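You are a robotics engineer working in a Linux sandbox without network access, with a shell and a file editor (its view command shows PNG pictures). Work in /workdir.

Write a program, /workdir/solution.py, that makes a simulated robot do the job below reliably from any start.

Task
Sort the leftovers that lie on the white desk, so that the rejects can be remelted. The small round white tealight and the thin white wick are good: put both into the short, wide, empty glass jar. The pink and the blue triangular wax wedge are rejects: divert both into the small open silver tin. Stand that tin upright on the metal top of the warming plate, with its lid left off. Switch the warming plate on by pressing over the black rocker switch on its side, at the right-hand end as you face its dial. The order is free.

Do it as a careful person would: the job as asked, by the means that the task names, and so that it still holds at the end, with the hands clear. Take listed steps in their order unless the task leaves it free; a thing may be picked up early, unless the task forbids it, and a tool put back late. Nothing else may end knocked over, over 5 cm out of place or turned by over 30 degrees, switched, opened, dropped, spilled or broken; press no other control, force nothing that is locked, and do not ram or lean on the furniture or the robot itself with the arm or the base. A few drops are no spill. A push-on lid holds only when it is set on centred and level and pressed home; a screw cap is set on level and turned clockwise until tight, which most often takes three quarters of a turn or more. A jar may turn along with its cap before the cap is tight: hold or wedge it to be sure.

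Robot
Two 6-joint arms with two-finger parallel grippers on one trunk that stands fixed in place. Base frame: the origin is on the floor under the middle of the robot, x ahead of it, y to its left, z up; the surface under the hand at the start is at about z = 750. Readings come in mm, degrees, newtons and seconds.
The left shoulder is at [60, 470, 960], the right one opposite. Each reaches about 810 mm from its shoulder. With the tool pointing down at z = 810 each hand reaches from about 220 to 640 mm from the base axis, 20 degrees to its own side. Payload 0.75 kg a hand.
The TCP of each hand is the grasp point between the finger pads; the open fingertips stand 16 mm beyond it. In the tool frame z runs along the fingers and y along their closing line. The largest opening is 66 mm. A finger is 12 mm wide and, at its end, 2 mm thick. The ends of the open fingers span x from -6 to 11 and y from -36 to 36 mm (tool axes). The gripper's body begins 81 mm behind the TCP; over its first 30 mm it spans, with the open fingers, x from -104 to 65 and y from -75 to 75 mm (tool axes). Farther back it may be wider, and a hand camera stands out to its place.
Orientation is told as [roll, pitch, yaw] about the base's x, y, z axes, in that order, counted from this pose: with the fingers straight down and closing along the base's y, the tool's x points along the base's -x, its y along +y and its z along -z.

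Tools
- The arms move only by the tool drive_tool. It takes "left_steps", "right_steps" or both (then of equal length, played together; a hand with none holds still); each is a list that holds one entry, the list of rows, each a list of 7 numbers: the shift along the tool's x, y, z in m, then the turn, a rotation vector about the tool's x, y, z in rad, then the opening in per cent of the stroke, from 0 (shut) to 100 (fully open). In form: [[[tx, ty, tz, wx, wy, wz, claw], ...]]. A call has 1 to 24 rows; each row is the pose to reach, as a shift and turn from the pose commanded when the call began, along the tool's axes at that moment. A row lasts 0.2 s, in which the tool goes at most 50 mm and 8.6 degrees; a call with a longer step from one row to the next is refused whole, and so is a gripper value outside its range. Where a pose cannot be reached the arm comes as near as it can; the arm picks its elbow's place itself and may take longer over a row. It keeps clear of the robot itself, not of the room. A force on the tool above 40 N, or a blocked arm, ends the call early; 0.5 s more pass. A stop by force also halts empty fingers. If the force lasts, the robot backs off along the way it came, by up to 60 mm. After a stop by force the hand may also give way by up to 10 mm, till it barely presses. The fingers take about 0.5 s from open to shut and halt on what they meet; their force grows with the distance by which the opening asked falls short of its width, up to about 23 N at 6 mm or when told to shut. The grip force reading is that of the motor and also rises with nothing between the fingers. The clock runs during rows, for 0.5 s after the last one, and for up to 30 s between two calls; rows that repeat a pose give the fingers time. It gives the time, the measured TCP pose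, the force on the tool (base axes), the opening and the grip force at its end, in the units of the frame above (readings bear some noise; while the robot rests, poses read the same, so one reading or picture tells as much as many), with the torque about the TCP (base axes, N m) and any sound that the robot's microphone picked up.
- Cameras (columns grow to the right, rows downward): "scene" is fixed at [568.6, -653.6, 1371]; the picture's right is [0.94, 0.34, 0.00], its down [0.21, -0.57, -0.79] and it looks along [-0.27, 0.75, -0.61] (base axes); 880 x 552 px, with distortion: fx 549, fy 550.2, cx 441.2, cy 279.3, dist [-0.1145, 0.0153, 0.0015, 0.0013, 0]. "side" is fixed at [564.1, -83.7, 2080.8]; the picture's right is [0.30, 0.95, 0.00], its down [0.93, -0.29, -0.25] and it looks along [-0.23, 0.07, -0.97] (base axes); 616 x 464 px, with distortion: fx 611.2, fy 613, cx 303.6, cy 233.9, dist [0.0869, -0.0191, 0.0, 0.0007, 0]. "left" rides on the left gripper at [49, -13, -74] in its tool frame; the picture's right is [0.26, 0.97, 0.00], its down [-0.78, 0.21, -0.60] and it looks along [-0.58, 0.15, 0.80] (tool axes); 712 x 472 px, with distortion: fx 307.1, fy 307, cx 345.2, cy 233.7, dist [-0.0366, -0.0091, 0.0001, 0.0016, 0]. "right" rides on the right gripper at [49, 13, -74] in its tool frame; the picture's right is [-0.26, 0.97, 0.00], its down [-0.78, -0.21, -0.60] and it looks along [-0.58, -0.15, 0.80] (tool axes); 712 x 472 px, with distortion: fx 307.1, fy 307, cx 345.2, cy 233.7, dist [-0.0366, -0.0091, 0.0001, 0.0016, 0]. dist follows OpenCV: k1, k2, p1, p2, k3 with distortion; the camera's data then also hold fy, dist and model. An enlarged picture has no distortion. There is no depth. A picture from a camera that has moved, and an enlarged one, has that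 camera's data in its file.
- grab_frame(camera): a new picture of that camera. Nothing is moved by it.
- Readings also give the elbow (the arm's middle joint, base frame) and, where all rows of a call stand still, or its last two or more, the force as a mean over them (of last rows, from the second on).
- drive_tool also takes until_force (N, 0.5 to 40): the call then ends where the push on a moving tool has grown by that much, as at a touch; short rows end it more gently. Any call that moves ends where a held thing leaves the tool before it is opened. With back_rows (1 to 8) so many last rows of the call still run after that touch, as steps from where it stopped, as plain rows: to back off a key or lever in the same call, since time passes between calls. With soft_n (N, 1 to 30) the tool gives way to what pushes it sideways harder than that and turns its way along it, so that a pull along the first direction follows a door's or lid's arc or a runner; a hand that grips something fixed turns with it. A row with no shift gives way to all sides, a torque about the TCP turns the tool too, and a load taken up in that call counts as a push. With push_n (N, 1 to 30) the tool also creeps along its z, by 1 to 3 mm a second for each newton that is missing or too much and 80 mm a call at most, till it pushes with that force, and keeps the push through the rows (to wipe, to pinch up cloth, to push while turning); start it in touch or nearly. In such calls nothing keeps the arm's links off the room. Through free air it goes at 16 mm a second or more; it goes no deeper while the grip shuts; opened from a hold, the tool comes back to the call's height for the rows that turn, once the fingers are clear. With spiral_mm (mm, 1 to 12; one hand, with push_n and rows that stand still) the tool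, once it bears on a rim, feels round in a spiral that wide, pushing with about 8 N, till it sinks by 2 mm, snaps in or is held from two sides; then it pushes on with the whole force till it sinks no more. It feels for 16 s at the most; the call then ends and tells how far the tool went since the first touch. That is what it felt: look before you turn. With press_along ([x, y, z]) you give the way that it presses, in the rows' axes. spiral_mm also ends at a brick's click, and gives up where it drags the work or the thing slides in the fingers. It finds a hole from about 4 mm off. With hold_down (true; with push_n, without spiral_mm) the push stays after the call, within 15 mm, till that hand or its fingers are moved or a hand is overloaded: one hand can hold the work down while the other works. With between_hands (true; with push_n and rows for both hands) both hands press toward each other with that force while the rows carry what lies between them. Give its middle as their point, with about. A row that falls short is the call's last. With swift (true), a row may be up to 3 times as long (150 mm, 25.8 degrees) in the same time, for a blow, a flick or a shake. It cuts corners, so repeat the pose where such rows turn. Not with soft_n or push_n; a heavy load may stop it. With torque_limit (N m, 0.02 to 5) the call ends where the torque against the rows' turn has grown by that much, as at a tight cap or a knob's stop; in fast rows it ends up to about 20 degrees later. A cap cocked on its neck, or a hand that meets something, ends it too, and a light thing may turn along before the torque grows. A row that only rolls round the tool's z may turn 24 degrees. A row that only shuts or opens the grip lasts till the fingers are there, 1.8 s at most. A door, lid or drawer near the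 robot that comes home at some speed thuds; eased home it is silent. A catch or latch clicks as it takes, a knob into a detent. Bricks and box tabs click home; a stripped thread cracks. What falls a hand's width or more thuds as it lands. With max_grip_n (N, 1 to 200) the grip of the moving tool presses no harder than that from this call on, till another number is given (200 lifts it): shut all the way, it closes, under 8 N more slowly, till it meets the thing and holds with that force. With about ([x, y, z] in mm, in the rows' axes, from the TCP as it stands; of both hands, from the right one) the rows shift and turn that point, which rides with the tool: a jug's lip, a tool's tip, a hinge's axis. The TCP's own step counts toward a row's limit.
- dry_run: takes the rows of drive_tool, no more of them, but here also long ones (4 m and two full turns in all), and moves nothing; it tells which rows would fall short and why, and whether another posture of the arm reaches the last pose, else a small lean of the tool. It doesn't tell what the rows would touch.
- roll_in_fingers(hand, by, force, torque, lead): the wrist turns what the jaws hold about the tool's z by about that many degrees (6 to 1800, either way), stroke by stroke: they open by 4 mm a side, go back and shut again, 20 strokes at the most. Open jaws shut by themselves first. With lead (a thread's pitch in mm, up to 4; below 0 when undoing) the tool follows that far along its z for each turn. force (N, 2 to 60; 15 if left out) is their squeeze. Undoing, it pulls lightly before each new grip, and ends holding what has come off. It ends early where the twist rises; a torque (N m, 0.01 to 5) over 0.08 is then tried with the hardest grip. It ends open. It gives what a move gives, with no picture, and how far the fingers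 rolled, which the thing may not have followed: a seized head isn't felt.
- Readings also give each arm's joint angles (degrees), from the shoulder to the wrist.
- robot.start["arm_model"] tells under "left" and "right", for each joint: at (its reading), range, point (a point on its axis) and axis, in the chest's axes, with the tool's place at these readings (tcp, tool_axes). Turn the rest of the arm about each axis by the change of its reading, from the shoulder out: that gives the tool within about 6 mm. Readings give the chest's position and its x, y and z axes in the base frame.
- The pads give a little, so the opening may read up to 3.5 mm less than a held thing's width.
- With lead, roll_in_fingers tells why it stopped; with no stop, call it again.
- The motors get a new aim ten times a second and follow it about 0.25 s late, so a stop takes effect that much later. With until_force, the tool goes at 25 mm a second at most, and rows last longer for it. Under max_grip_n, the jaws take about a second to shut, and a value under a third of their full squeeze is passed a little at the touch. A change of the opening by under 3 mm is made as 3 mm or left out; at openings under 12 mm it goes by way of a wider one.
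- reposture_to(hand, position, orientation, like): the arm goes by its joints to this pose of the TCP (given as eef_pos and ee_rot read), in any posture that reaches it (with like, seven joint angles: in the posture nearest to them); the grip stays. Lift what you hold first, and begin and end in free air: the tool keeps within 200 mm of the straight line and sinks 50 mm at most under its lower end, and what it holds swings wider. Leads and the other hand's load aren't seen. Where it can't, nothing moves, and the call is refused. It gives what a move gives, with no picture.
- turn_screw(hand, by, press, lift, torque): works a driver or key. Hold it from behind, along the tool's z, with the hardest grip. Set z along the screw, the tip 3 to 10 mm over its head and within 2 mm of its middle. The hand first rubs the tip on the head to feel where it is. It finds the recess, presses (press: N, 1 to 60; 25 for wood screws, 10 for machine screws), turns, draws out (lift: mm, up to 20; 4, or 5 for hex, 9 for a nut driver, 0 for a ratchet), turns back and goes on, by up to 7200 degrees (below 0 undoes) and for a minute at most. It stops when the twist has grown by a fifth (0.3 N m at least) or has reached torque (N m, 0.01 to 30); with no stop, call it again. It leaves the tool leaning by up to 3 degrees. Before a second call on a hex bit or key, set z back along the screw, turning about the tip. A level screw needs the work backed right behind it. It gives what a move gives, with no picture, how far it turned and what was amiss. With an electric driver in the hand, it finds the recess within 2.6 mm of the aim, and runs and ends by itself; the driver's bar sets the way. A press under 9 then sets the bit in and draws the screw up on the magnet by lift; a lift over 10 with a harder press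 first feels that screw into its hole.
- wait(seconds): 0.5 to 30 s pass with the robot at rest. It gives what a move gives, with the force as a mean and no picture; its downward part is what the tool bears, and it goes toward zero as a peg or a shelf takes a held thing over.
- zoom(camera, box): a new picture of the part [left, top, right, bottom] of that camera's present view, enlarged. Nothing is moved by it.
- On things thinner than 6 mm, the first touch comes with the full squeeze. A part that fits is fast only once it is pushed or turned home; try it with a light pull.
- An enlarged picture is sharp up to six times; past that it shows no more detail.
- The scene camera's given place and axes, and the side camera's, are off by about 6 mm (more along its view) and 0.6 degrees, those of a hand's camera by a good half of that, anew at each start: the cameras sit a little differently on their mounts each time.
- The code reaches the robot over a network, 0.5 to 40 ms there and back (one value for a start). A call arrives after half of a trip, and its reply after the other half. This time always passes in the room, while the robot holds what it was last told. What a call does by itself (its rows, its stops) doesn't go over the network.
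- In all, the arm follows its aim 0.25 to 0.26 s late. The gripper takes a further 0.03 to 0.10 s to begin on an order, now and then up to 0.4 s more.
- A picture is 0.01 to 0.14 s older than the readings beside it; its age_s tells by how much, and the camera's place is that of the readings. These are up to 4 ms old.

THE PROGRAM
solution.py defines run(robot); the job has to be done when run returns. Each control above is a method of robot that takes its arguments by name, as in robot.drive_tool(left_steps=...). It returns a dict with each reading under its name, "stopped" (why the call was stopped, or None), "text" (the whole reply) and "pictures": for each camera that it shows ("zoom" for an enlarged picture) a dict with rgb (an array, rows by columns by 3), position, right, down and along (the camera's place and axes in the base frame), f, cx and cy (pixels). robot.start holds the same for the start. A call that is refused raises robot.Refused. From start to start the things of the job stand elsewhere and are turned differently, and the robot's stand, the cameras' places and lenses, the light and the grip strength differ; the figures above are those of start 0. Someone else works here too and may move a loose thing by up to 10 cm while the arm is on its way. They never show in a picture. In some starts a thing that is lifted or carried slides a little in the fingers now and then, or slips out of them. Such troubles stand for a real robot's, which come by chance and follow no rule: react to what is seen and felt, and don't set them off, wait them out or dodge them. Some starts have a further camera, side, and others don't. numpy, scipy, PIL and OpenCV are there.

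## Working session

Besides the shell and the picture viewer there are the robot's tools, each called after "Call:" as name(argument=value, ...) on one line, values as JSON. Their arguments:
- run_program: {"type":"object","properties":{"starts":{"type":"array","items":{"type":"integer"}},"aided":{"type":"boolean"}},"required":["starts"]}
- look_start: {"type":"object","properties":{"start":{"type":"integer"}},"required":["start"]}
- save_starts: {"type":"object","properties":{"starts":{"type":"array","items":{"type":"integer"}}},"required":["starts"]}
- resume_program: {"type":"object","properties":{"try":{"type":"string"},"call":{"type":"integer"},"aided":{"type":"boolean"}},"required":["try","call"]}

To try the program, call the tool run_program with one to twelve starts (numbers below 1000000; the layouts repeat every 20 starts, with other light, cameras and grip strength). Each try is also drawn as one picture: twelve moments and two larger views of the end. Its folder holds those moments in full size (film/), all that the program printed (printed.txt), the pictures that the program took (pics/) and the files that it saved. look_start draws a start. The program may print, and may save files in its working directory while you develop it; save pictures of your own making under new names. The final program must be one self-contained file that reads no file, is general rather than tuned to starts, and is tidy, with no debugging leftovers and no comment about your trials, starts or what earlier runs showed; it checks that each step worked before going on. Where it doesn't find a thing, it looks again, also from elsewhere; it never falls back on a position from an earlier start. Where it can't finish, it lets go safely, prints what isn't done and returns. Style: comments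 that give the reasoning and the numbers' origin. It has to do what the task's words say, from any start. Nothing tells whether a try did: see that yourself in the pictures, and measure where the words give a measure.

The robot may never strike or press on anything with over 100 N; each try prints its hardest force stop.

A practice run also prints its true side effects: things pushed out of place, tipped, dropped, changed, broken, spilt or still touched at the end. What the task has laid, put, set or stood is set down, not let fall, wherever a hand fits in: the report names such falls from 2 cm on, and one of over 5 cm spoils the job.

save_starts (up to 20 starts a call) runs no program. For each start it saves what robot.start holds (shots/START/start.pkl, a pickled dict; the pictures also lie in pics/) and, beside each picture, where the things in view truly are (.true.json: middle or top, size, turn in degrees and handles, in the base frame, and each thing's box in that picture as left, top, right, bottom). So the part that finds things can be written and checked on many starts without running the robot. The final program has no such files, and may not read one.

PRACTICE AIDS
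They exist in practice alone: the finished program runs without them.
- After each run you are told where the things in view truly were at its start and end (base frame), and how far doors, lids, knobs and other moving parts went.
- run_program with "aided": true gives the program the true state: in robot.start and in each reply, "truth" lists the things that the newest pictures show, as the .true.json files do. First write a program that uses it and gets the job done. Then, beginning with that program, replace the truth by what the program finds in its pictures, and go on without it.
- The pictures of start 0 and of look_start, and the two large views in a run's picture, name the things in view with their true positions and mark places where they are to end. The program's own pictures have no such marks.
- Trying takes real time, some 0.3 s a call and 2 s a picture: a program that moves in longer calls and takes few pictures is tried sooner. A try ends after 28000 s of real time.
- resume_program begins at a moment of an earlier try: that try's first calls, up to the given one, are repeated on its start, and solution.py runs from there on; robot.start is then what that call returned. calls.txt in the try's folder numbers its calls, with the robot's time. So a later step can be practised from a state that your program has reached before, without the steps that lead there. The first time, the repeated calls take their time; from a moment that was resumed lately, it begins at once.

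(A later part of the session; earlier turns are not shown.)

Call:
run_program(starts=[5001,5023,5051,5072,5093,5115,5137,5159,5180,5202,5226,5258])

```text
start 5001: the program ran to its end; ended at 379 s after 238 calls; force stops 0; side effects: none; picture: runs/031_start5001/film.png
truly, at the start (base frame, mm): tealight middle [570.0, -72.0, 758.0], turned 163.0 degrees; empty candle jar middle [277.0, -270.0, 794.0], turned -78.0 degrees; waxed wick middle [253.0, -117.0, 758.0], turned -4.0 degrees; wax wedge middle [264.0, -2.0, 753.0], turned -171.0 degrees; candle tin middle [332.0, 112.0, 775.0], turned 127.0 degrees; wax wedge middle [294.0, 203.0, 753.0], turned -79.0 degrees; warming plate top [537.0, 159.0, 862.0], turned -82.0 degrees; warming plate switch middle [568.0, 5.0, 806.0], turned to -0.0 degrees (shut 0.0, open 24.0); warming plate dial middle [452.0, 125.0, 795.0], turned to 0.0 degrees (shut 0.0, open 210.0); warming plate middle [541.0, 151.0, 806.0], turned -82.0 degrees
truly, at the end (base frame, mm): tealight middle [307.0, -259.0, 776.0], turned 85.0 degrees; empty candle jar middle [288.0, -255.0, 794.0], turned -89.0 degrees; waxed wick middle [278.0, -254.0, 806.0], turned -124.0 degrees; wax wedge middle [534.0, 160.0, 869.0], turned -118.0 degrees; candle tin middle [535.0, 161.0, 887.0], turned 71.0 degrees; wax wedge middle [535.0, 163.0, 875.0], turned -117.0 degrees; warming plate top [537.0, 159.0, 862.0], turned -82.0 degrees; warming plate switch middle [568.0, 5.0, 806.0], turned to 24.0 degrees (shut 0.0, open 24.0); heat gun switch middle [508.0, 490.0, 803.0], turned to -0.0 degrees (shut 0.0, open 24.0); heat gun middle [500.0, 452.0, 774.0], turned -103.0 degrees; heat gun cord middle [548.0, 701.0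, 947.0]; candle tin lid middle [550.0, -320.0, 755.0], turned -90.0 degrees; wax wedge middle [261.0, 720.0, 753.0], turned 50.0 degrees; wax wedge middle [214.0, 726.0, 753.0], turned -75.0 degrees; wax wedge middle [303.0, 755.0, 753.0], turned -80.0 degrees; wax wedge middle [243.0, 760.0, 753.0], turned 110.0 degrees
truly, parts that move: warming plate switch turns from 0 (shut) to 24 (open) degrees: -0 at the start, -0 to 24 on the way, 24 at the end; warming plate dial turns from 0 (shut) to 210 (open) degrees: 0 at the start, 0 to 0 on the way, 0 at the end; front box flap turns from 0 (shut) to 200 (open) degrees: 181.1 at the start, 181.1 to 181.1 on the way, 181.1 at the end; heat gun switch turns from 0 (shut) to 24 (open) degrees: -0 at the start, -0 to -0 on the way, -0 at the end; tare key slides from 0 (shut) to 2 (open) mm: -0 at the start, -0 to -0 on the way, -0 at the end; left box flap turns from 0 (shut) to 200 (open) degrees: 158.1 at the start, 158.1 to 158.1 on the way, 158.1 at the end
All done.

start 5023: the program ran to its end; ended at 349 s after 211 calls; force stops 0; side effects: none; picture: runs/031_start5023/film.png
truly, at the start (base frame, mm): tealight middle [540.0, -200.0, 758.0], turned -40.0 degrees; empty candle jar middle [269.0, -332.0, 794.0], turned 47.0 degrees; waxed wick middle [234.0, -66.0, 758.0], turned 61.0 degrees; wax wedge middle [326.0, 93.0, 753.0], turned 176.0 degrees; candle tin middle [242.0, 113.0, 775.0], turned -35.0 degrees; wax wedge middle [215.0, 282.0, 753.0], turned 173.0 degrees; warming plate top [487.0, 159.0, 862.0], turned -82.0 degrees; warming plate switch middle [518.0, 5.0, 806.0], turned to -0.0 degrees (shut 0.0, open 24.0); warming plate dial middle [402.0, 125.0, 795.0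], turned to 0.0 degrees (shut 0.0, open 210.0); fan rotor middle [373.0, -911.0, 824.0], turned to 0.0 degrees (shut 0.0, open 360.0); fan head middle [374.0, -921.0, 824.0], turned to -0.0 degrees (shut 0.0, open 25.0); warming plate middle [491.0, 151.0, 806.0], turned -82.0 degrees; fan dial middle [374.0, -1066.0, 890.0], turned to 0.0 degrees (shut 0.0, open 120.0)
truly, at the end (base frame, mm): tealight middle [261.0, -333.0, 765.0], turned -53.0 degrees; empty candle jar middle [268.0, -331.0, 794.0], turned 47.0 degrees; waxed wick middle [260.0, -332.0, 807.0], turned 176.0 degrees; wax wedge middle [488.0, 161.0, 869.0], turned -180.0 degrees; candle tin middle [488.0, 160.0, 887.0], turned -3.0 degrees; wax wedge middle [487.0, 161.0, 875.0], turned -74.0 degrees; warming plate top [487.0, 159.0, 862.0], turned -82.0 degrees; warming plate switch middle [518.0, 5.0, 806.0], turned to 24.0 degrees (shut 0.0, open 24.0); heat gun switch middle [458.0, 490.0, 803.0], turned to -0.0 degrees (shut 0.0, open 24.0); heat gun middle [450.0, 452.0, 774.0], turned -103.0 degrees; heat gun cord middle [498.0, 701.0, 947.0]; candle tin lid middle [500.0, -320.0, 755.0], turned -90.0 degrees; wax wedge middle [211.0, 720.0, 753.0], turned 50.0 degrees; wax wedge middle [253.0, 755.0, 753.0], turned -80.0 degrees; warming plate middle [491.0, 151.0, 806.0], turned -82.0 degrees; warming plate dial middle [402.0, 125.0, 795.0], turned to 0.0 degrees (shut 0.0, open 210.0)
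truly, parts that move: warming plate switch turns from 0 (shut) to 24 (open) degrees: -0 at the start, -0 to 24 on the way, 24 at the end; warming plate dial turns from 0 (shut) to 210 (open) degrees: 0 at the start, 0 to 0 on the way, 0 at the end; fan rotor turns from 0 (shut) to 360 (open) degrees: 0 at the start, 0 to 0 on the way, 0 at the end; fan head turns from 0 (shut) to 25 (open) degrees: -0 at the start, -0 to -0 on the way, -0 at the end; fan dial turns from 0 (shut) to 120 (open) degrees: 0 at the start, 0 to 0 on the way, 0 at the end; front box flap turns from 0 (shut) to 200 (open) degrees: 181.1 at the start, 181.1 to 181.1 on the way, 181.1 at the end; heat gun switch turns from 0 (shut) to 24 (open) degrees: -0 at the start, -0 to -0 on the way, -0 at the end; tare key slides from 0 (shut) to 2 (open) mm: -0 at the start, -0 to -0 on the way, -0 at the end
All done.

start 5051: the program ran to its end; ended at 379 s after 242 calls; force stops 0; side effects: none; picture: runs/031_start5051/film.png
truly, at the start (base frame, mm): tealight middle [573.0, -78.0, 758.0], turned 127.0 degrees; empty candle jar middle [270.0, -110.0, 794.0], turned -173.0 degrees; waxed wick middle [395.0, -79.0, 758.0], turned 175.0 degrees; wax wedge middle [396.0, 123.0, 753.0], turned 152.0 degrees; candle tin middle [238.0, 154.0, 775.0], turned -60.0 degrees; wax wedge middle [266.0, 344.0, 753.0], turned 99.0 degrees; warming plate top [537.0, 209.0, 862.0], turned -82.0 degrees; warming plate switch middle [568.0, 56.0, 806.0], turned to -0.0 degrees (shut 0.0, open 24.0); warming plate dial middle [452.0, 175.0, 795.0], turned to 0.0 degrees (shut 0.0, open 210.0); warming plate middle [541.0, 201.0, 806.0], turned -82.0 degrees; heat gun middle [500.0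, 502.0, 774.0], turned -103.0 degrees; heat gun switch middle [508.0, 541.0, 803.0], turned to -0.0 degrees (shut 0.0, open 24.0)
truly, at the end (base frame, mm): tealight middle [275.0, -102.0, 765.0], turned 157.0 degrees; empty candle jar middle [270.0, -110.0, 794.0], turned -173.0 degrees; waxed wick middle [272.0, -113.0, 805.0], turned -43.0 degrees; wax wedge middle [545.0, 210.0, 869.0], turned 173.0 degrees; candle tin middle [539.0, 209.0, 887.0], turned -31.0 degrees; wax wedge middle [543.0, 215.0, 875.0], turned 154.0 degrees; warming plate top [537.0, 209.0, 862.0], turned -82.0 degrees; warming plate switch middle [568.0, 56.0, 806.0], turned to 24.0 degrees (shut 0.0, open 24.0); heat gun switch middle [508.0, 541.0, 803.0], turned to -0.0 degrees (shut 0.0, open 24.0); heat gun middle [500.0, 502.0, 774.0], turned -103.0 degrees; heat gun cord middle [548.0, 751.0, 947.0]; warming plate dial middle [452.0, 175.0, 795.0], turned to 0.0 degrees (shut 0.0, open 210.0); candle tin lid middle [550.0, -270.0, 755.0], turned -90.0 degrees; warming plate middle [541.0, 201.0, 806.0], turned -82.0 degrees; wax wedge middle [261.0, 770.0, 753.0], turned 50.0 degrees; wax wedge middle [214.0, 776.0, 753.0], turned -75.0 degrees
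truly, parts that move: warming plate switch turns from 0 (shut) to 24 (open) degrees: -0 at the start, -0 to 24 on the way, 24 at the end; warming plate dial turns from 0 (shut) to 210 (open) degrees: 0 at the start, 0 to 0 on the way, 0 at the end; heat gun switch turns from 0 (shut) to 24 (open) degrees: -0 at the start, -0 to -0 on the way, -0 at the end; fan rotor turns from 0 (shut) to 360 (open) degrees: 0 at the start, 0 to 0 on the way, 0 at the end; front box flap turns from 0 (shut) to 200 (open) degrees: 181.1 at the start, 181.1 to 181.1 on the way, 181.1 at the end; tare key slides from 0 (shut) to 2 (open) mm: -0 at the start, -0 to -0 on the way, -0 at the end; left box flap turns from 0 (shut) to 200 (open) degrees: 158.1 at the start, 158.1 to 158.1 on the way, 158.1 at the end
tin: the left arm stopped: stopped in row 6 (left hand): the held thing left the tool; the commanded pose is now the measured one
All done.

start 5072: the program ran to its end; ended at 312 s after 188 calls; force stops 0; side effects: none; picture: runs/031_start5072/film.png
truly, at the start (base frame, mm): tealight middle [601.0, -264.0, 758.0], turned -136.0 degrees; empty candle jar middle [286.0, -265.0, 794.0], turned 97.0 degrees; waxed wick middle [361.0, -176.0, 758.0], turned 14.0 degrees; wax wedge middle [318.0, 59.0, 753.0], turned 178.0 degrees; candle tin middle [415.0, 17.0, 775.0], turned -133.0 degrees; wax wedge middle [355.0, 159.0, 753.0], turned 50.0 degrees; warming plate top [587.0, 109.0, 862.0], turned -82.0 degrees; warming plate switch middle [618.0, -44.0, 806.0], turned to -0.0 degrees (shut 0.0, open 24.0); warming plate dial middle [502.0, 75.0, 795.0], turned to 0.0 degrees (shut 0.0, open 210.0); warming plate middle [591.0, 101.0, 806.0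], turned -82.0 degrees; fan rotor middle [473.0, -960.0, 824.0], turned to 0.0 degrees (shut 0.0, open 360.0); fan head middle [474.0, -971.0, 824.0], turned to -0.0 degrees (shut 0.0, open 25.0)
truly, at the end (base frame, mm): tealight middle [290.0, -263.0, 765.0], turned -121.0 degrees; empty candle jar middle [286.0, -265.0, 794.0], turned 97.0 degrees; waxed wick middle [274.0, -269.0, 820.0], turned -166.0 degrees; wax wedge middle [581.0, 108.0, 869.0], turned 156.0 degrees; candle tin middle [580.0, 105.0, 887.0], turned -110.0 degrees; wax wedge middle [582.0, 107.0, 875.0], turned 156.0 degrees; warming plate top [587.0, 109.0, 862.0], turned -82.0 degrees; warming plate switch middle [618.0, -44.0, 806.0], turned to 24.0 degrees (shut 0.0, open 24.0); heat gun switch middle [558.0, 441.0, 803.0], turned to -0.0 degrees (shut 0.0, open 24.0); heat gun cord middle [598.0, 651.0, 947.0]; heat gun middle [550.0, 402.0, 774.0], turned -103.0 degrees; wax wedge middle [311.0, 670.0, 753.0], turned 50.0 degrees; wax wedge middle [264.0, 676.0, 753.0], turned -75.0 degrees; wax wedge middle [353.0, 705.0, 753.0], turned -80.0 degrees; wax wedge middle [293.0, 710.0, 753.0], turned 110.0 degrees; wax wedge middle [240.0, 715.0, 753.0], turned 160.0 degrees
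truly, parts that move: warming plate switch turns from 0 (shut) to 24 (open) degrees: -0 at the start, -0 to 24 on the way, 24 at the end; warming plate dial turns from 0 (shut) to 210 (open) degrees: 0 at the start, 0 to 0 on the way, 0 at the end; fan rotor turns from 0 (shut) to 360 (open) degrees: 0 at the start, 0 to 0 on the way, 0 at the end; fan head turns from 0 (shut) to 25 (open) degrees: -0 at the start, -0 to -0 on the way, -0 at the end; heat gun switch turns from 0 (shut) to 24 (open) degrees: -0 at the start, -0 to -0 on the way, -0 at the end; front box flap turns from 0 (shut) to 200 (open) degrees: 181.1 at the start, 181.1 to 181.1 on the way, 181.1 at the end; tare key slides from 0 (shut) to 2 (open) mm: -0 at the start, -0 to -0 on the way, -0 at the end; left box flap turns from 0 (shut) to 200 (open) degrees: 158.1 at the start, 158.1 to 158.1 on the way, 158.1 at the end
All done.

start 5093: the program ran to its end; ended at 336 s after 203 calls; force stops 0; side effects: none; picture: runs/031_start5093/film.png
truly, at the start (base frame, mm): tealight middle [580.0, -228.0, 758.0], turned -136.0 degrees; empty candle jar middle [269.0, -302.0, 794.0], turned -163.0 degrees; waxed wick middle [270.0, -125.0, 758.0], turned 94.0 degrees; wax wedge middle [341.0, -68.0, 753.0], turned -122.0 degrees; candle tin middle [273.0, 120.0, 775.0], turned -60.0 degrees; wax wedge middle [304.0, 249.0, 753.0], turned -1.0 degrees; warming plate top [537.0, 159.0, 862.0], turned -82.0 degrees; warming plate switch middle [568.0, 6.0, 806.0], turned to -0.0 degrees (shut 0.0, open 24.0); warming plate dial middle [452.0, 125.0, 795.0], turned to 0.0 degrees (shut 0.0, open 210.0); warming plate middle [541.0, 151.0, 806.0], turned -82.0 degrees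; fan rotor middle [423.0, -910.0, 824.0], turned to 0.0 degrees (shut 0.0, open 360.0); fan head middle [424.0, -921.0, 824.0], turned to -0.0 degrees (shut 0.0, open 25.0); heat gun middle [500.0, 452.0, 774.0], turned -103.0 degrees; heat gun switch middle [508.0, 491.0, 803.0], turned to -0.0 degrees (shut 0.0, open 24.0); fan dial middle [424.0, -1066.0, 890.0], turned to 0.0 degrees (shut 0.0, open 120.0)
truly, at the end (base frame, mm): tealight middle [270.0, -300.0, 765.0], turned -121.0 degrees; empty candle jar middle [269.0, -302.0, 794.0], turned -163.0 degrees; waxed wick middle [258.0, -310.0, 821.0], turned -149.0 degrees; wax wedge middle [536.0, 161.0, 869.0], turned -4.0 degrees; candle tin middle [537.0, 161.0, 887.0], turned 43.0 degrees; wax wedge middle [536.0, 160.0, 875.0], turned -138.0 degrees; warming plate top [537.0, 159.0, 862.0], turned -82.0 degrees; warming plate switch middle [568.0, 6.0, 806.0], turned to 24.0 degrees (shut 0.0, open 24.0); heat gun switch middle [508.0, 491.0, 803.0], turned to -0.0 degrees (shut 0.0, open 24.0); heat gun middle [500.0, 452.0, 774.0], turned -103.0 degrees; heat gun cord middle [548.0, 701.0, 947.0]; wax wedge middle [261.0, 720.0, 753.0], turned 50.0 degrees; candle tin lid middle [550.0, -320.0, 755.0], turned -90.0 degrees; wax wedge middle [214.0, 726.0, 753.0], turned -75.0 degrees; wax wedge middle [303.0, 755.0, 753.0], turned -80.0 degrees; wax wedge middle [243.0, 760.0, 753.0], turned 110.0 degrees
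truly, parts that move: warming plate switch turns from 0 (shut) to 24 (open) degrees: -0 at the start, -0 to 24 on the way, 24 at the end; warming plate dial turns from 0 (shut) to 210 (open) degrees: 0 at the start, 0 to 0 on the way, 0 at the end; fan rotor turns from 0 (shut) to 360 (open) degrees: 0 at the start, 0 to 0 on the way, 0 at the end; fan head turns from 0 (shut) to 25 (open) degrees: -0 at the start, -0 to -0 on the way, -0 at the end; heat gun switch turns from 0 (shut) to 24 (open) degrees: -0 at the start, -0 to -0 on the way, -0 at the end; fan dial turns from 0 (shut) to 120 (open) degrees: 0 at the start, 0 to 0 on the way, 0 at the end; front box flap turns from 0 (shut) to 200 (open) degrees: 181.1 at the start, 181.1 to 181.1 on the way, 181.1 at the end; tare key slides from 0 (shut) to 2 (open) mm: -0 at the start, -0 to -0 on the way, -0 at the end
All done.

start 5115: the program ran to its end; ended at 310 s after 195 calls; force stops 0; side effects: none; picture: runs/031_start5115/film.png
truly, at the start (base frame, mm): tealight middle [517.0, -116.0, 758.0], turned -120.0 degrees; empty candle jar middle [331.0, -170.0, 794.0], turned 17.0 degrees; waxed wick middle [315.0, -87.0, 758.0], turned -171.0 degrees; wax wedge middle [401.0, 6.0, 753.0], turned -69.0 degrees; candle tin middle [320.0, 90.0, 775.0], turned -168.0 degrees; wax wedge middle [240.0, 165.0, 753.0], turned -19.0 degrees; warming plate top [537.0, 159.0, 862.0], turned -82.0 degrees; warming plate switch middle [568.0, 5.0, 806.0], turned to -0.0 degrees (shut 0.0, open 24.0); warming plate dial middle [452.0, 125.0, 795.0], turned to 0.0 degrees (shut 0.0, open 210.0); warming plate middle [541.0, 151.0, 806.0], turned -82.0 degrees; candle tin lid middle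 [550.0, -320.0, 755.0], turned -90.0 degrees; waxy wick holder middle [680.0, -150.0, 754.0], turned -90.0 degrees; front box flap middle [771.0, -19.0, 974.0], turned to 181.1 degrees (shut 0.0, open 200.0)
truly, at the end (base frame, mm): tealight middle [322.0, -165.0, 765.0], turned -121.0 degrees; empty candle jar middle [331.0, -170.0, 794.0], turned 17.0 degrees; waxed wick middle [326.0, -171.0, 806.0], turned 178.0 degrees; wax wedge middle [540.0, 152.0, 869.0], turned 175.0 degrees; candle tin middle [538.0, 160.0, 887.0], turned 135.0 degrees; wax wedge middle [538.0, 160.0, 875.0], turned -118.0 degrees; warming plate top [537.0, 159.0, 862.0], turned -82.0 degrees; warming plate switch middle [568.0, 5.0, 806.0], turned to 24.0 degrees (shut 0.0, open 24.0); heat gun switch middle [508.0, 490.0, 803.0], turned to -0.0 degrees (shut 0.0, open 24.0); heat gun middle [500.0, 452.0, 774.0], turned -103.0 degrees; heat gun cord middle [548.0, 701.0, 947.0]; wax wedge middle [261.0, 720.0, 753.0], turned 50.0 degrees; candle tin lid middle [550.0, -320.0, 755.0], turned -90.0 degrees; wax wedge middle [214.0, 726.0, 753.0], turned -75.0 degrees; wax wedge middle [303.0, 755.0, 753.0], turned -80.0 degrees; wax wedge middle [243.0, 760.0, 753.0], turned 110.0 degrees
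truly, parts that move: warming plate switch turns from 0 (shut) to 24 (open) degrees: -0 at the start, -0 to 24 on the way, 24 at the end; warming plate dial turns from 0 (shut) to 210 (open) degrees: 0 at the start, 0 to 0 on the way, 0 at the end; front box flap turns from 0 (shut) to 200 (open) degrees: 181.1 at the start, 181.1 to 181.1 on the way, 181.1 at the end; heat gun switch turns from 0 (shut) to 24 (open) degrees: -0 at the start, -0 to -0 on the way, -0 at the end; tare key slides from 0 (shut) to 2 (open) mm: -0 at the start, -0 to -0 on the way, -0 at the end; left box flap turns from 0 (shut) to 200 (open) degrees: 158.1 at the start, 158.1 to 158.1 on the way, 158.1 at the end
All done.

start 5137: the program ran to its end; ended at 311 s after 189 calls; force stops 0; side effects: none; picture: runs/031_start5137/film.png
truly, at the start (base frame, mm): tealight middle [496.0, -259.0, 758.0], turned -7.0 degrees; empty candle jar middle [426.0, -367.0, 794.0], turned 91.0 degrees; waxed wick middle [381.0, -175.0, 758.0], turned 179.0 degrees; wax wedge middle [362.0, -64.0, 753.0], turned 175.0 degrees; candle tin middle [359.0, 32.0, 775.0], turned 118.0 degrees; wax wedge middle [408.0, 153.0, 753.0], turned 116.0 degrees; warming plate top [587.0, 109.0, 862.0], turned -82.0 degrees; warming plate switch middle [618.0, -45.0, 806.0], turned to -0.0 degrees (shut 0.0, open 24.0); warming plate dial middle [502.0, 75.0, 795.0], turned to 0.0 degrees (shut 0.0, open 210.0); warming plate middle [591.0, 101.0, 806.0], turned -82.0 degrees; candle tin lid middle [600.0, -370.0, 755.0], turned -90.0 degrees; heat gun middle [550.0, 402.0, 774.0], turned -103.0 degrees; heat gun switch middle [558.0, 440.0, 803.0], turned to -0.0 degrees (shut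 0.0, open 24.0)
truly, at the end (base frame, mm): tealight middle [420.0, -369.0, 765.0], turned -22.0 degrees; empty candle jar middle [426.0, -367.0, 794.0], turned 92.0 degrees; waxed wick middle [421.0, -365.0, 806.0], turned 135.0 degrees; wax wedge middle [595.0, 108.0, 869.0], turned -134.0 degrees; candle tin middle [586.0, 109.0, 887.0], turned 166.0 degrees; wax wedge middle [589.0, 110.0, 875.0], turned 176.0 degrees; warming plate top [587.0, 109.0, 862.0], turned -82.0 degrees; warming plate switch middle [618.0, -45.0, 806.0], turned to 24.0 degrees (shut 0.0, open 24.0); heat gun switch middle [558.0, 440.0, 803.0], turned to -0.0 degrees (shut 0.0, open 24.0); heat gun cord middle [598.0, 651.0, 947.0]; heat gun middle [550.0, 402.0, 774.0], turned -103.0 degrees; wax wedge middle [311.0, 670.0, 753.0], turned 50.0 degrees; wax wedge middle [264.0, 676.0, 753.0], turned -75.0 degrees; wax wedge middle [353.0, 705.0, 753.0], turned -80.0 degrees; wax wedge middle [293.0, 710.0, 753.0], turned 110.0 degrees; wax wedge middle [241.0, 715.0, 753.0], turned 160.0 degrees
truly, parts that move: warming plate switch turns from 0 (shut) to 24 (open) degrees: -0 at the start, -0 to 24 on the way, 24 at the end; warming plate dial turns from 0 (shut) to 210 (open) degrees: 0 at the start, 0 to 0 on the way, 0 at the end; heat gun switch turns from 0 (shut) to 24 (open) degrees: -0 at the start, -0 to -0 on the way, -0 at the end; front box flap turns from 0 (shut) to 200 (open) degrees: 181.1 at the start, 181.1 to 181.1 on the way, 181.1 at the end; tare key slides from 0 (shut) to 2 (open) mm: -0 at the start, -0 to -0 on the way, -0 at the end; left box flap turns from 0 (shut) to 200 (open) degrees: 158.1 at the start, 158.1 to 158.1 on the way, 158.1 at the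 end
All done.

start 5159: the program ran to its end; ended at 319 s after 196 calls; force stops 0; side effects: none; picture: runs/031_start5159/film.png
truly, at the start (base frame, mm): tealight middle [503.0, -208.0, 758.0], turned -149.0 degrees; empty candle jar middle [232.0, -285.0, 794.0], turned -172.0 degrees; waxed wick middle [407.0, -211.0, 758.0], turned -109.0 degrees; wax wedge middle [223.0, -149.0, 753.0], turned 79.0 degrees; candle tin middle [259.0, 31.0, 775.0], turned -84.0 degrees; wax wedge middle [350.0, 204.0, 753.0], turned -142.0 degrees; warming plate top [537.0, 109.0, 862.0], turned -82.0 degrees; warming plate switch middle [568.0, -45.0, 806.0], turned to -0.0 degrees (shut 0.0, open 24.0); warming plate dial middle [452.0, 75.0, 795.0], turned to 0.0 degrees (shut 0.0, open 210.0); candle tin lid middle [550.0, -370.0, 755.0], turned -90.0 degrees; warming plate middle [541.0, 101.0, 806.0], turned -82.0 degrees; waxy wick holder middle [680.0, -200.0, 754.0], turned -90.0 degrees; front box flap middle [771.0, -69.0, 974.0], turned to 181.1 degrees (shut 0.0, open 200.0)
truly, at the end (base frame, mm): tealight middle [228.0, -286.0, 765.0], turned -150.0 degrees; empty candle jar middle [232.0, -285.0, 794.0], turned -172.0 degrees; waxed wick middle [229.0, -289.0, 806.0], turned -136.0 degrees; wax wedge middle [537.0, 120.0, 869.0], turned 18.0 degrees; candle tin middle [537.0, 108.0, 887.0], turned -26.0 degrees; wax wedge middle [537.0, 109.0, 875.0], turned -2.0 degrees; warming plate top [537.0, 109.0, 862.0], turned -82.0 degrees; warming plate switch middle [568.0, -45.0, 806.0], turned to 24.0 degrees (shut 0.0, open 24.0); heat gun switch middle [508.0, 440.0, 803.0], turned to -0.0 degrees (shut 0.0, open 24.0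); heat gun cord middle [548.0, 651.0, 947.0]; heat gun middle [500.0, 402.0, 774.0], turned -103.0 degrees; wax wedge middle [261.0, 670.0, 753.0], turned 50.0 degrees; candle tin lid middle [550.0, -370.0, 755.0], turned -90.0 degrees; wax wedge middle [303.0, 705.0, 753.0], turned -80.0 degrees; wax wedge middle [214.0, 676.0, 753.0], turned -75.0 degrees; wax wedge middle [243.0, 710.0, 753.0], turned 110.0 degrees
truly, parts that move: warming plate switch turns from 0 (shut) to 24 (open) degrees: -0 at the start, -0 to 24 on the way, 24 at the end; warming plate dial turns from 0 (shut) to 210 (open) degrees: 0 at the start, 0 to 0 on the way, 0 at the end; front box flap turns from 0 (shut) to 200 (open) degrees: 181.1 at the start, 181.1 to 181.1 on the way, 181.1 at the end; heat gun switch turns from 0 (shut) to 24 (open) degrees: -0 at the start, -0 to -0 on the way, -0 at the end; tare key slides from 0 (shut) to 2 (open) mm: -0 at the start, -0 to -0 on the way, -0 at the end
All done.

start 5180: the program ran to its end; ended at 486 s after 310 calls; force stops 0; side effects: none; picture: runs/031_start5180/film.png
truly, at the start (base frame, mm): tealight middle [469.0, -263.0, 758.0], turned 18.0 degrees; empty candle jar middle [261.0, -263.0, 794.0], turned -127.0 degrees; waxed wick middle [369.0, -97.0, 758.0], turned 71.0 degrees; wax wedge middle [228.0, 14.0, 753.0], turned 103.0 degrees; candle tin middle [311.0, 115.0, 775.0], turned 10.0 degrees; wax wedge middle [397.0, 288.0, 753.0], turned 59.0 degrees; warming plate top [537.0, 159.0, 862.0], turned -82.0 degrees; warming plate switch middle [568.0, 6.0, 806.0], turned to -0.0 degrees (shut 0.0, open 24.0); warming plate dial middle [452.0, 125.0, 795.0], turned to 0.0 degrees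 (shut 0.0, open 210.0); warming plate middle [541.0, 151.0, 806.0], turned -82.0 degrees; candle tin lid middle [550.0, -320.0, 755.0], turned -90.0 degrees
truly, at the end (base frame, mm): tealight middle [259.0, -268.0, 765.0], turned 34.0 degrees; empty candle jar middle [261.0, -263.0, 794.0], turned -127.0 degrees; waxed wick middle [250.0, -274.0, 822.0], turned -135.0 degrees; wax wedge middle [545.0, 156.0, 886.0], turned 179.0 degrees; candle tin middle [541.0, 158.0, 887.0], turned -49.0 degrees; wax wedge middle [548.0, 157.0, 908.0], turned -56.0 degrees; warming plate top [537.0, 159.0, 862.0], turned -82.0 degrees; warming plate switch middle [568.0, 6.0, 806.0], turned to 24.0 degrees (shut 0.0, open 24.0); heat gun switch middle [508.0, 491.0, 803.0], turned to -0.0 degrees (shut 0.0, open 24.0); heat gun middle [500.0, 452.0, 774.0], turned -103.0 degrees; heat gun cord middle [548.0, 701.0, 947.0]; wax wedge middle [261.0, 720.0, 753.0], turned 50.0 degrees; candle tin lid middle [550.0, -320.0, 755.0], turned -90.0 degrees; wax wedge middle [214.0, 726.0, 753.0], turned -75.0 degrees; wax wedge middle [303.0, 755.0, 753.0], turned -80.0 degrees; wax wedge middle [243.0, 760.0, 753.0], turned 110.0 degrees
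truly, parts that move: warming plate switch turns from 0 (shut) to 24 (open) degrees: -0 at the start, -0 to 24 on the way, 24 at the end; warming plate dial turns from 0 (shut) to 210 (open) degrees: 0 at the start, 0 to 0 on the way, 0 at the end; heat gun switch turns from 0 (shut) to 24 (open) degrees: -0 at the start, -0 to -0 on the way, -0 at the end; front box flap turns from 0 (shut) to 200 (open) degrees: 181.1 at the start, 181.1 to 181.1 on the way, 181.1 at the end; left box flap turns from 0 (shut) to 200 (open) degrees: 158.1 at the start, 158.1 to 158.1 on the way, 158.1 at the end; tare key slides from 0 (shut) to 2 (open) mm: -0 at the start, -0 to -0 on the way, -0 at the end
All done.

start 5202: the program ran to its end; ended at 370 s after 237 calls; force stops 0; side effects: none; picture: runs/031_start5202/film.png
truly, at the start (base frame, mm): tealight middle [476.0, -278.0, 758.0], turned 103.0 degrees; empty candle jar middle [354.0, -305.0, 794.0], turned 157.0 degrees; waxed wick middle [222.0, -224.0, 758.0], turned -91.0 degrees; wax wedge middle [282.0, 77.0, 753.0], turned -171.0 degrees; candle tin middle [213.0, 27.0, 775.0], turned 167.0 degrees; wax wedge middle [322.0, 157.0, 753.0], turned -133.0 degrees; warming plate top [487.0, 109.0, 862.0], turned -82.0 degrees; warming plate switch middle [518.0, -44.0, 806.0], turned to -0.0 degrees (shut 0.0, open 24.0); warming plate dial middle [402.0, 75.0, 795.0], turned to 0.0 degrees (shut 0.0, open 210.0); warming plate middle [491.0, 101.0, 806.0], turned -82.0 degrees; candle tin lid middle [500.0, -370.0, 755.0], turned -90.0 degrees; front box flap middle [721.0, -69.0, 974.0], turned to 181.1 degrees (shut 0.0, open 200.0); heat gun middle [450.0, 402.0, 774.0],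 turned -103.0 degrees; heat gun switch middle [458.0, 441.0, 803.0], turned to -0.0 degrees (shut 0.0, open 24.0); tissue middle [703.0, -351.0, 755.0], its own corners [[631.0, -342.0, 750.0], [689.0, -422.0, 752.0], [775.0, -362.0, 754.0], [716.0, -279.0, 750.0]], 85% lying open
truly, at the end (base frame, mm): tealight middle [348.0, -307.0, 765.0], turned 103.0 degrees; empty candle jar middle [353.0, -304.0, 794.0], turned 156.0 degrees; waxed wick middle [347.0, -306.0, 805.0], turned 169.0 degrees; wax wedge middle [487.0, 110.0, 869.0], turned 74.0 degrees; candle tin middle [488.0, 107.0, 887.0], turned -119.0 degrees; wax wedge middle [487.0, 109.0, 875.0], turned 60.0 degrees; warming plate top [487.0, 109.0, 862.0], turned -82.0 degrees; warming plate switch middle [518.0, -44.0, 806.0], turned to 24.0 degrees (shut 0.0, open 24.0); heat gun switch middle [458.0, 441.0, 803.0], turned to -0.0 degrees (shut 0.0, open 24.0); heat gun cord middle [498.0, 651.0, 947.0]; heat gun middle [450.0, 402.0, 774.0], turned -103.0 degrees; candle tin lid middle [500.0, -370.0, 755.0], turned -90.0 degrees; wax wedge middle [211.0, 670.0, 753.0], turned 50.0 degrees; wax wedge middle [253.0, 705.0, 753.0], turned -80.0 degrees; wax wedge middle [164.0, 676.0, 753.0], turned -75.0 degrees; wax wedge middle [193.0, 710.0, 753.0], turned 110.0 degrees
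truly, parts that move: warming plate switch turns from 0 (shut) to 24 (open) degrees: -0 at the start, -0 to 24 on the way, 24 at the end; warming plate dial turns from 0 (shut) to 210 (open) degrees: 0 at the start, 0 to 0 on the way, 0 at the end; front box flap turns from 0 (shut) to 200 (open) degrees: 181.1 at the start, 181.1 to 181.1 on the way, 181.1 at the end; heat gun switch turns from 0 (shut) to 24 (open) degrees: -0 at the start, -0 to -0 on the way, -0 at the end; tare key slides from 0 (shut) to 2 (open) mm: -0 at the start, -0 to -0 on the way, -0 at the end; left box flap turns from 0 (shut) to 200 (open) degrees: 158.1 at the start, 158.1 to 158.1 on the way, 158.1 at the end
All done.

start 5226: the program ran to its end; ended at 413 s after 253 calls; force stops 0; side effects: none; picture: runs/031_start5226/film.png
truly, at the start (base frame, mm): tealight middle [457.0, -180.0, 758.0], turned -85.0 degrees; empty candle jar middle [303.0, -279.0, 794.0], turned -133.0 degrees; waxed wick middle [277.0, -127.0, 758.0], turned -13.0 degrees; wax wedge middle [354.0, -71.0, 753.0], turned 170.0 degrees; candle tin middle [264.0, -37.0, 775.0], turned 72.0 degrees; wax wedge middle [220.0, 76.0, 753.0], turned 139.0 degrees; warming plate top [537.0, 109.0, 862.0], turned -82.0 degrees; warming plate switch middle [568.0, -45.0, 806.0], turned to -0.0 degrees (shut 0.0, open 24.0); warming plate dial middle [452.0, 75.0, 795.0], turned to 0.0 degrees (shut 0.0, open 210.0); warming plate middle [541.0, 101.0, 806.0], turned -82.0 degrees; candle tin lid middle [550.0, -370.0, 755.0], turned -90.0 degrees; waxy wick holder middle [680.0, -200.0, 754.0], turned -90.0 degrees; front box flap middle [771.0, -69.0, 974.0], turned to 181.1 degrees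 (shut 0.0, open 200.0)
truly, at the end (base frame, mm): tealight middle [298.0, -282.0, 765.0], turned -87.0 degrees; empty candle jar middle [303.0, -279.0, 794.0], turned -133.0 degrees; waxed wick middle [297.0, -280.0, 806.0], turned 180.0 degrees; wax wedge middle [534.0, 106.0, 869.0], turned -91.0 degrees; candle tin middle [534.0, 107.0, 887.0], turned 100.0 degrees; wax wedge middle [541.0, 105.0, 875.0], turned -117.0 degrees; warming plate top [537.0, 109.0, 862.0], turned -82.0 degrees; warming plate switch middle [568.0, -45.0, 806.0], turned to 24.0 degrees (shut 0.0, open 24.0); heat gun switch middle [508.0, 440.0, 803.0], turned to -0.0 degrees (shut 0.0, open 24.0); heat gun cord middle [548.0, 651.0, 947.0]; heat gun middle [500.0, 402.0, 774.0], turned -103.0 degrees; wax wedge middle [261.0, 670.0, 753.0], turned 50.0 degrees; candle tin lid middle [550.0, -370.0, 755.0], turned -90.0 degrees; wax wedge middle [303.0, 705.0, 753.0], turned -80.0 degrees; wax wedge middle [214.0, 676.0, 753.0], turned -75.0 degrees; wax wedge middle [243.0, 710.0, 753.0], turned 110.0 degrees
truly, parts that move: warming plate switch turns from 0 (shut) to 24 (open) degrees: -0 at the start, -0 to 24 on the way, 24 at the end; warming plate dial turns from 0 (shut) to 210 (open) degrees: 0 at the start, 0 to 0 on the way, 0 at the end; front box flap turns from 0 (shut) to 200 (open) degrees: 181.1 at the start, 181.1 to 181.1 on the way, 181.1 at the end; heat gun switch turns from 0 (shut) to 24 (open) degrees: -0 at the start, -0 to -0 on the way, -0 at the end; tare key slides from 0 (shut) to 2 (open) mm: -0 at the start, -0 to -0 on the way, -0 at the end; left box flap turns from 0 (shut) to 200 (open) degrees: 158.1 at the start, 158.1 to 158.1 on the way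, 158.1 at the end
pink wedge: the right arm stopped: stopped in row 12 (right hand): the held thing left the tool; the commanded pose is now the measured one
All done.

start 5258: the program ran to its end; ended at 321 s after 198 calls; force stops 0; side effects: none; picture: runs/031_start5258/film.png
truly, at the start (base frame, mm): tealight middle [497.0, -139.0, 758.0], turned 37.0 degrees; empty candle jar middle [338.0, -296.0, 794.0], turned -99.0 degrees; waxed wick middle [227.0, -116.0, 758.0], turned -82.0 degrees; wax wedge middle [218.0, 28.0, 753.0], turned -59.0 degrees; candle tin middle [341.0, 88.0, 775.0], turned 47.0 degrees; wax wedge middle [395.0, 304.0, 753.0], turned -60.0 degrees; warming plate top [537.0, 159.0, 862.0], turned -82.0 degrees; warming plate switch middle [568.0, 6.0, 806.0], turned to -0.0 degrees (shut 0.0, open 24.0); warming plate dial middle [452.0, 125.0, 795.0], turned to 0.0 degrees (shut 0.0, open 210.0); warming plate middle [541.0, 151.0, 806.0], turned -82.0 degrees; candle tin lid middle [550.0, -320.0, 755.0], turned -90.0 degrees; heat gun middle [500.0, 452.0, 774.0], turned -103.0 degrees
truly, at the end (base frame, mm): tealight middle [328.0, -294.0, 765.0], turned 31.0 degrees; empty candle jar middle [338.0, -296.0, 794.0], turned -99.0 degrees; waxed wick middle [333.0, -298.0, 806.0], turned -152.0 degrees; wax wedge middle [544.0, 166.0, 869.0], turned 156.0 degrees; candle tin middle [538.0, 156.0, 887.0], turned 149.0 degrees; wax wedge middle [535.0, 164.0, 875.0], turned -25.0 degrees; warming plate top [537.0, 159.0, 862.0], turned -82.0 degrees; warming plate switch middle [568.0, 6.0, 806.0], turned to 24.0 degrees (shut 0.0, open 24.0); heat gun switch middle [508.0, 491.0, 803.0],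 turned to -0.0 degrees (shut 0.0, open 24.0); heat gun middle [500.0, 452.0, 774.0], turned -103.0 degrees; heat gun cord middle [548.0, 701.0, 947.0]; wax wedge middle [261.0, 720.0, 753.0], turned 50.0 degrees; candle tin lid middle [550.0, -320.0, 755.0], turned -90.0 degrees; wax wedge middle [214.0, 726.0, 753.0], turned -75.0 degrees; warming plate dial middle [452.0, 125.0, 795.0], turned to 0.0 degrees (shut 0.0, open 210.0); warming plate middle [541.0, 151.0, 806.0], turned -82.0 degrees
truly, parts that move: warming plate switch turns from 0 (shut) to 24 (open) degrees: -0 at the start, -0 to 24 on the way, 24 at the end; warming plate dial turns from 0 (shut) to 210 (open) degrees: 0 at the start, 0 to 0 on the way, 0 at the end; heat gun switch turns from 0 (shut) to 24 (open) degrees: -0 at the start, -0 to -0 on the way, -0 at the end; front box flap turns from 0 (shut) to 200 (open) degrees: 181.1 at the start, 181.1 to 181.1 on the way, 181.1 at the end; left box flap turns from 0 (shut) to 200 (open) degrees: 158.1 at the start, 158.1 to 158.1 on the way, 158.1 at the end; tare key slides from 0 (shut) to 2 (open) mm: -0 at the start, -0 to -0 on the way, -0 at the end
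All done.
```

View /workdir/runs/031_start5180/film.png

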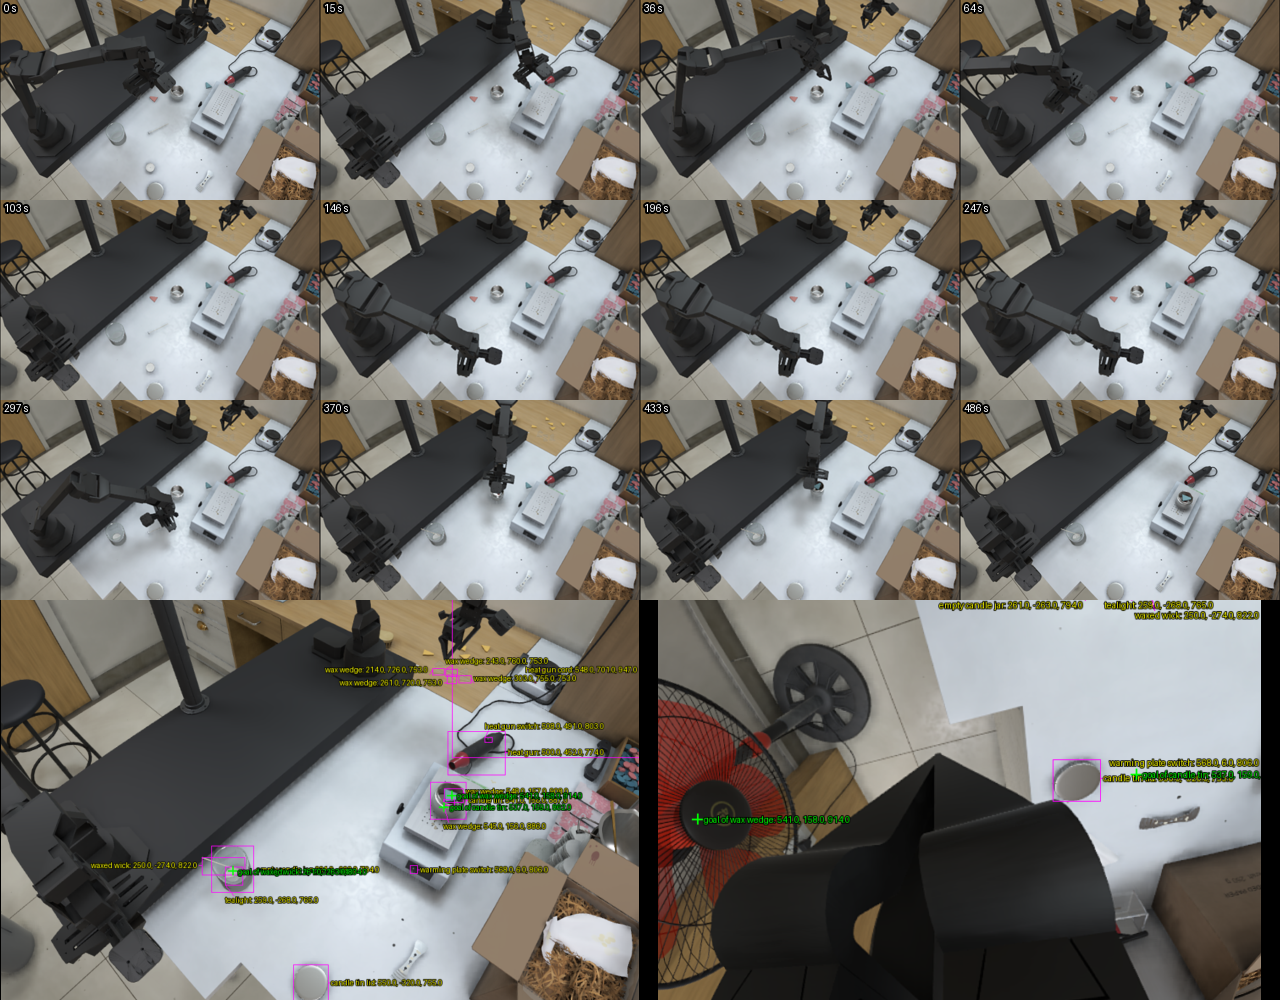

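```bash
cd /workdir && ls runs/031_start5180 runs/031_start5180/film; ls runs/031_start5180/pics | grep png | tr '\n' ' '; echo; head -c 600 runs/031_start5180/calls.txt; cat mont.py; cat calls.py
```

```text
runs/031_start5180:
calls.txt
film
film.png
pics
printed.txt
solution.py

runs/031_start5180/film:
00_0s.png
01_15s.png
02_36s.png
03_64s.png
04_103s.png
05_146s.png
06_196s.png
07_247s.png
08_297s.png
09_370s.png
10_433s.png
11_486s.png
000_left.png 000_right.png 000_scene.png 000_side.png 001_scene.png 007_zoom.png 008_zoom.png 010_zoom.png 013_zoom.png 015_zoom.png 017_zoom.png 020_zoom.png 022_zoom.png 026_zoom.png 029_zoom.png 031_zoom.png 033_zoom.png 036_zoom.png 038_zoom.png 040_zoom.png 041_zoom.png 042_zoom.png 043_zoom.png 044_zoom.png 045_zoom.png 046_zoom.png 047_zoom.png 048_zoom.png 050_left.png 052_left.png 055_left.png 057_left.png 061_right.png 063_right.png 065_right.png 068_right.png 071_right.png 073_right.png 077_zoom.png 078_zoom.png 079_zoom.png 080_zoom.png 081_zoom.png 082_zoom.png 083_zoom.png 084_zoom.png 085_zoom.png 086_zoom.png 088_left.png 090_left.png 093_left.png 095_left.png 099_right.png 101_right.png 103_right.png 105_right.png 108_right.png 110_right.png 113_zoom.png 114_zoom.png 115_zoom.png 116_zoom.png 117_zoom.png 118_zoom.png 119_zoom.png 120_zoom.png 121_zoom.png 122_zoom.png 125_left.png 127_left.png 129_left.png 131_left.png 135_right.png 137_right.png 139_right.png 141_right.png 144_right.png 146_right.png 149_zoom.png 150_zoom.png 151_zoom.png 152_zoom.png 153_zoom.png 154_zoom.png 155_zoom.png 156_zoom.png 157_zoom.png 158_zoom.png 160_left.png 163_left.png 165_left.png 167_left.png 170_right.png 172_right.png 175_right.png 177_right.png 180_right.png 182_right.png 187_right.png 193_right.png 199_right.png 203_right.png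 205_right.png 221_right.png 232_right.png 237_left.png 239_left.png 252_left.png 255_left.png 256_left.png 258_left.png 265_left.png 267_left.png 269_left.png 278_left.png 280_left.png 281_left.png 287_left.png 297_left.png 299_left.png 301_left.png 322_left.png 326_right.png 338_zoom.png 341_left.png 
1 1.6 s grab_frame
2 2.8 s reposture_to
3 5.8 s drive_tool
4 6.5 s reposture_to
5 9.6 s drive_tool
6 9.7 s zoom
7 9.9 s zoom
8 12.4 s drive_tool
9 12.4 s zoom
10 15.1 s drive_tool
11 15.1 s zoom
12 17.0 s drive_tool
13 17.1 s zoom
14 19.9 s drive_tool
15 20.0 s zoom
16 22.3 s drive_tool
17 22.4 s zoom
18 25.8 s drive_tool
19 25.8 s zoom
20 28.1 s drive_tool
21 31.2 s drive_tool
22 31.3 s zoom
23 35.7 s drive_tool
24 35.7 s zoom
25 38.0 s drive_tool
26 38.0 s zoom
27 40.3 s drive_tool
28 40.4 s zoom
29 42.7 s drive_tool
30 42.7 s zoom
31 47.0 s drive_tool
32 50.6 s zoom
33 50.7 s zoom
34 50.8 simport sys
from PIL import Image, ImageDraw
def mont(files,out,cols=2,scale=1.0,labels=None):
    ims=[Image.open(f).convert('RGB') if isinstance(f,str) else Image.fromarray(f) for f in files]
    ims=[im.resize((int(im.width*scale),int(im.height*scale)),Image.LANCZOS) if scale!=1 else im for im in ims]
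    W=max(i.width for i in ims);H=max(i.height for i in ims)
    rows=(len(ims)+cols-1)//cols
    m=Image.new('RGB',(W*cols,H*rows))
    for j,im in enumerate(ims):
        m.paste(im,((j%cols)*W,(j//cols)*H))
        t=labels[j] if labels else (files[j].split('/')[-1] if isinstance(files[j],str) else '')
        d=ImageDraw.Draw(m); d.rectangle([(j%cols)*W,(j//cols)*H,(j%cols)*W+6*len(t)+4,(j//cols)*H+12],fill='black'); d.text(((j%cols)*W+2,(j//cols)*H),t,fill='yellow')
    m.save(out)
if __name__=='__main__':
    mont(sys.argv[4:],sys.argv[1],int(sys.argv[2]),float(sys.argv[3]))
import pickle,sys,re,numpy as np
C=pickle.load(open(sys.argv[1]+'/calls.pkl','rb'))
a,b=int(sys.argv[2]),int(sys.argv[3]);side=sys.argv[4] if len(sys.argv)>4 else 'right'
for i in range(a,b):
    n,k,t,cmd=C[i]
    if n in('zoom','grab_frame'): print(i+1,n);continue
    L=[l for l in t.split('\n') if not re.match(r'(left|right)_|chest|time_s',l)]
    g=lambda key:(re.search(side+'_'+key+r': (.*)',t) or [0,''])[1]
    c=C[i+1][3][side=='right'][0][0].round(1) if i+1<len(C) and C[i+1][3] else ''
    print(i+1,n[:5],'cmd',c,'pos',g('eef_pos'),'F',g('contact_force'),'q',g('joint angles'),' | '.join(L)[:300])
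```

```bash
cd /workdir && P=runs/031_start5180/pics && python mont.py /tmp/m1.png 3 0.6 $P/256_left.png $P/258_left.png $P/265_left.png $P/281_left.png $P/287_left.png $P/297_left.png $P/299_left.png $P/322_left.png $P/341_left.png && python mont.py /tmp/m2.png 3 0.6 $P/071_right.png $P/073_right.png $P/108_right.png $P/110_right.png $P/146_right.png $P/182_right.png
```

```text
(no output)
```

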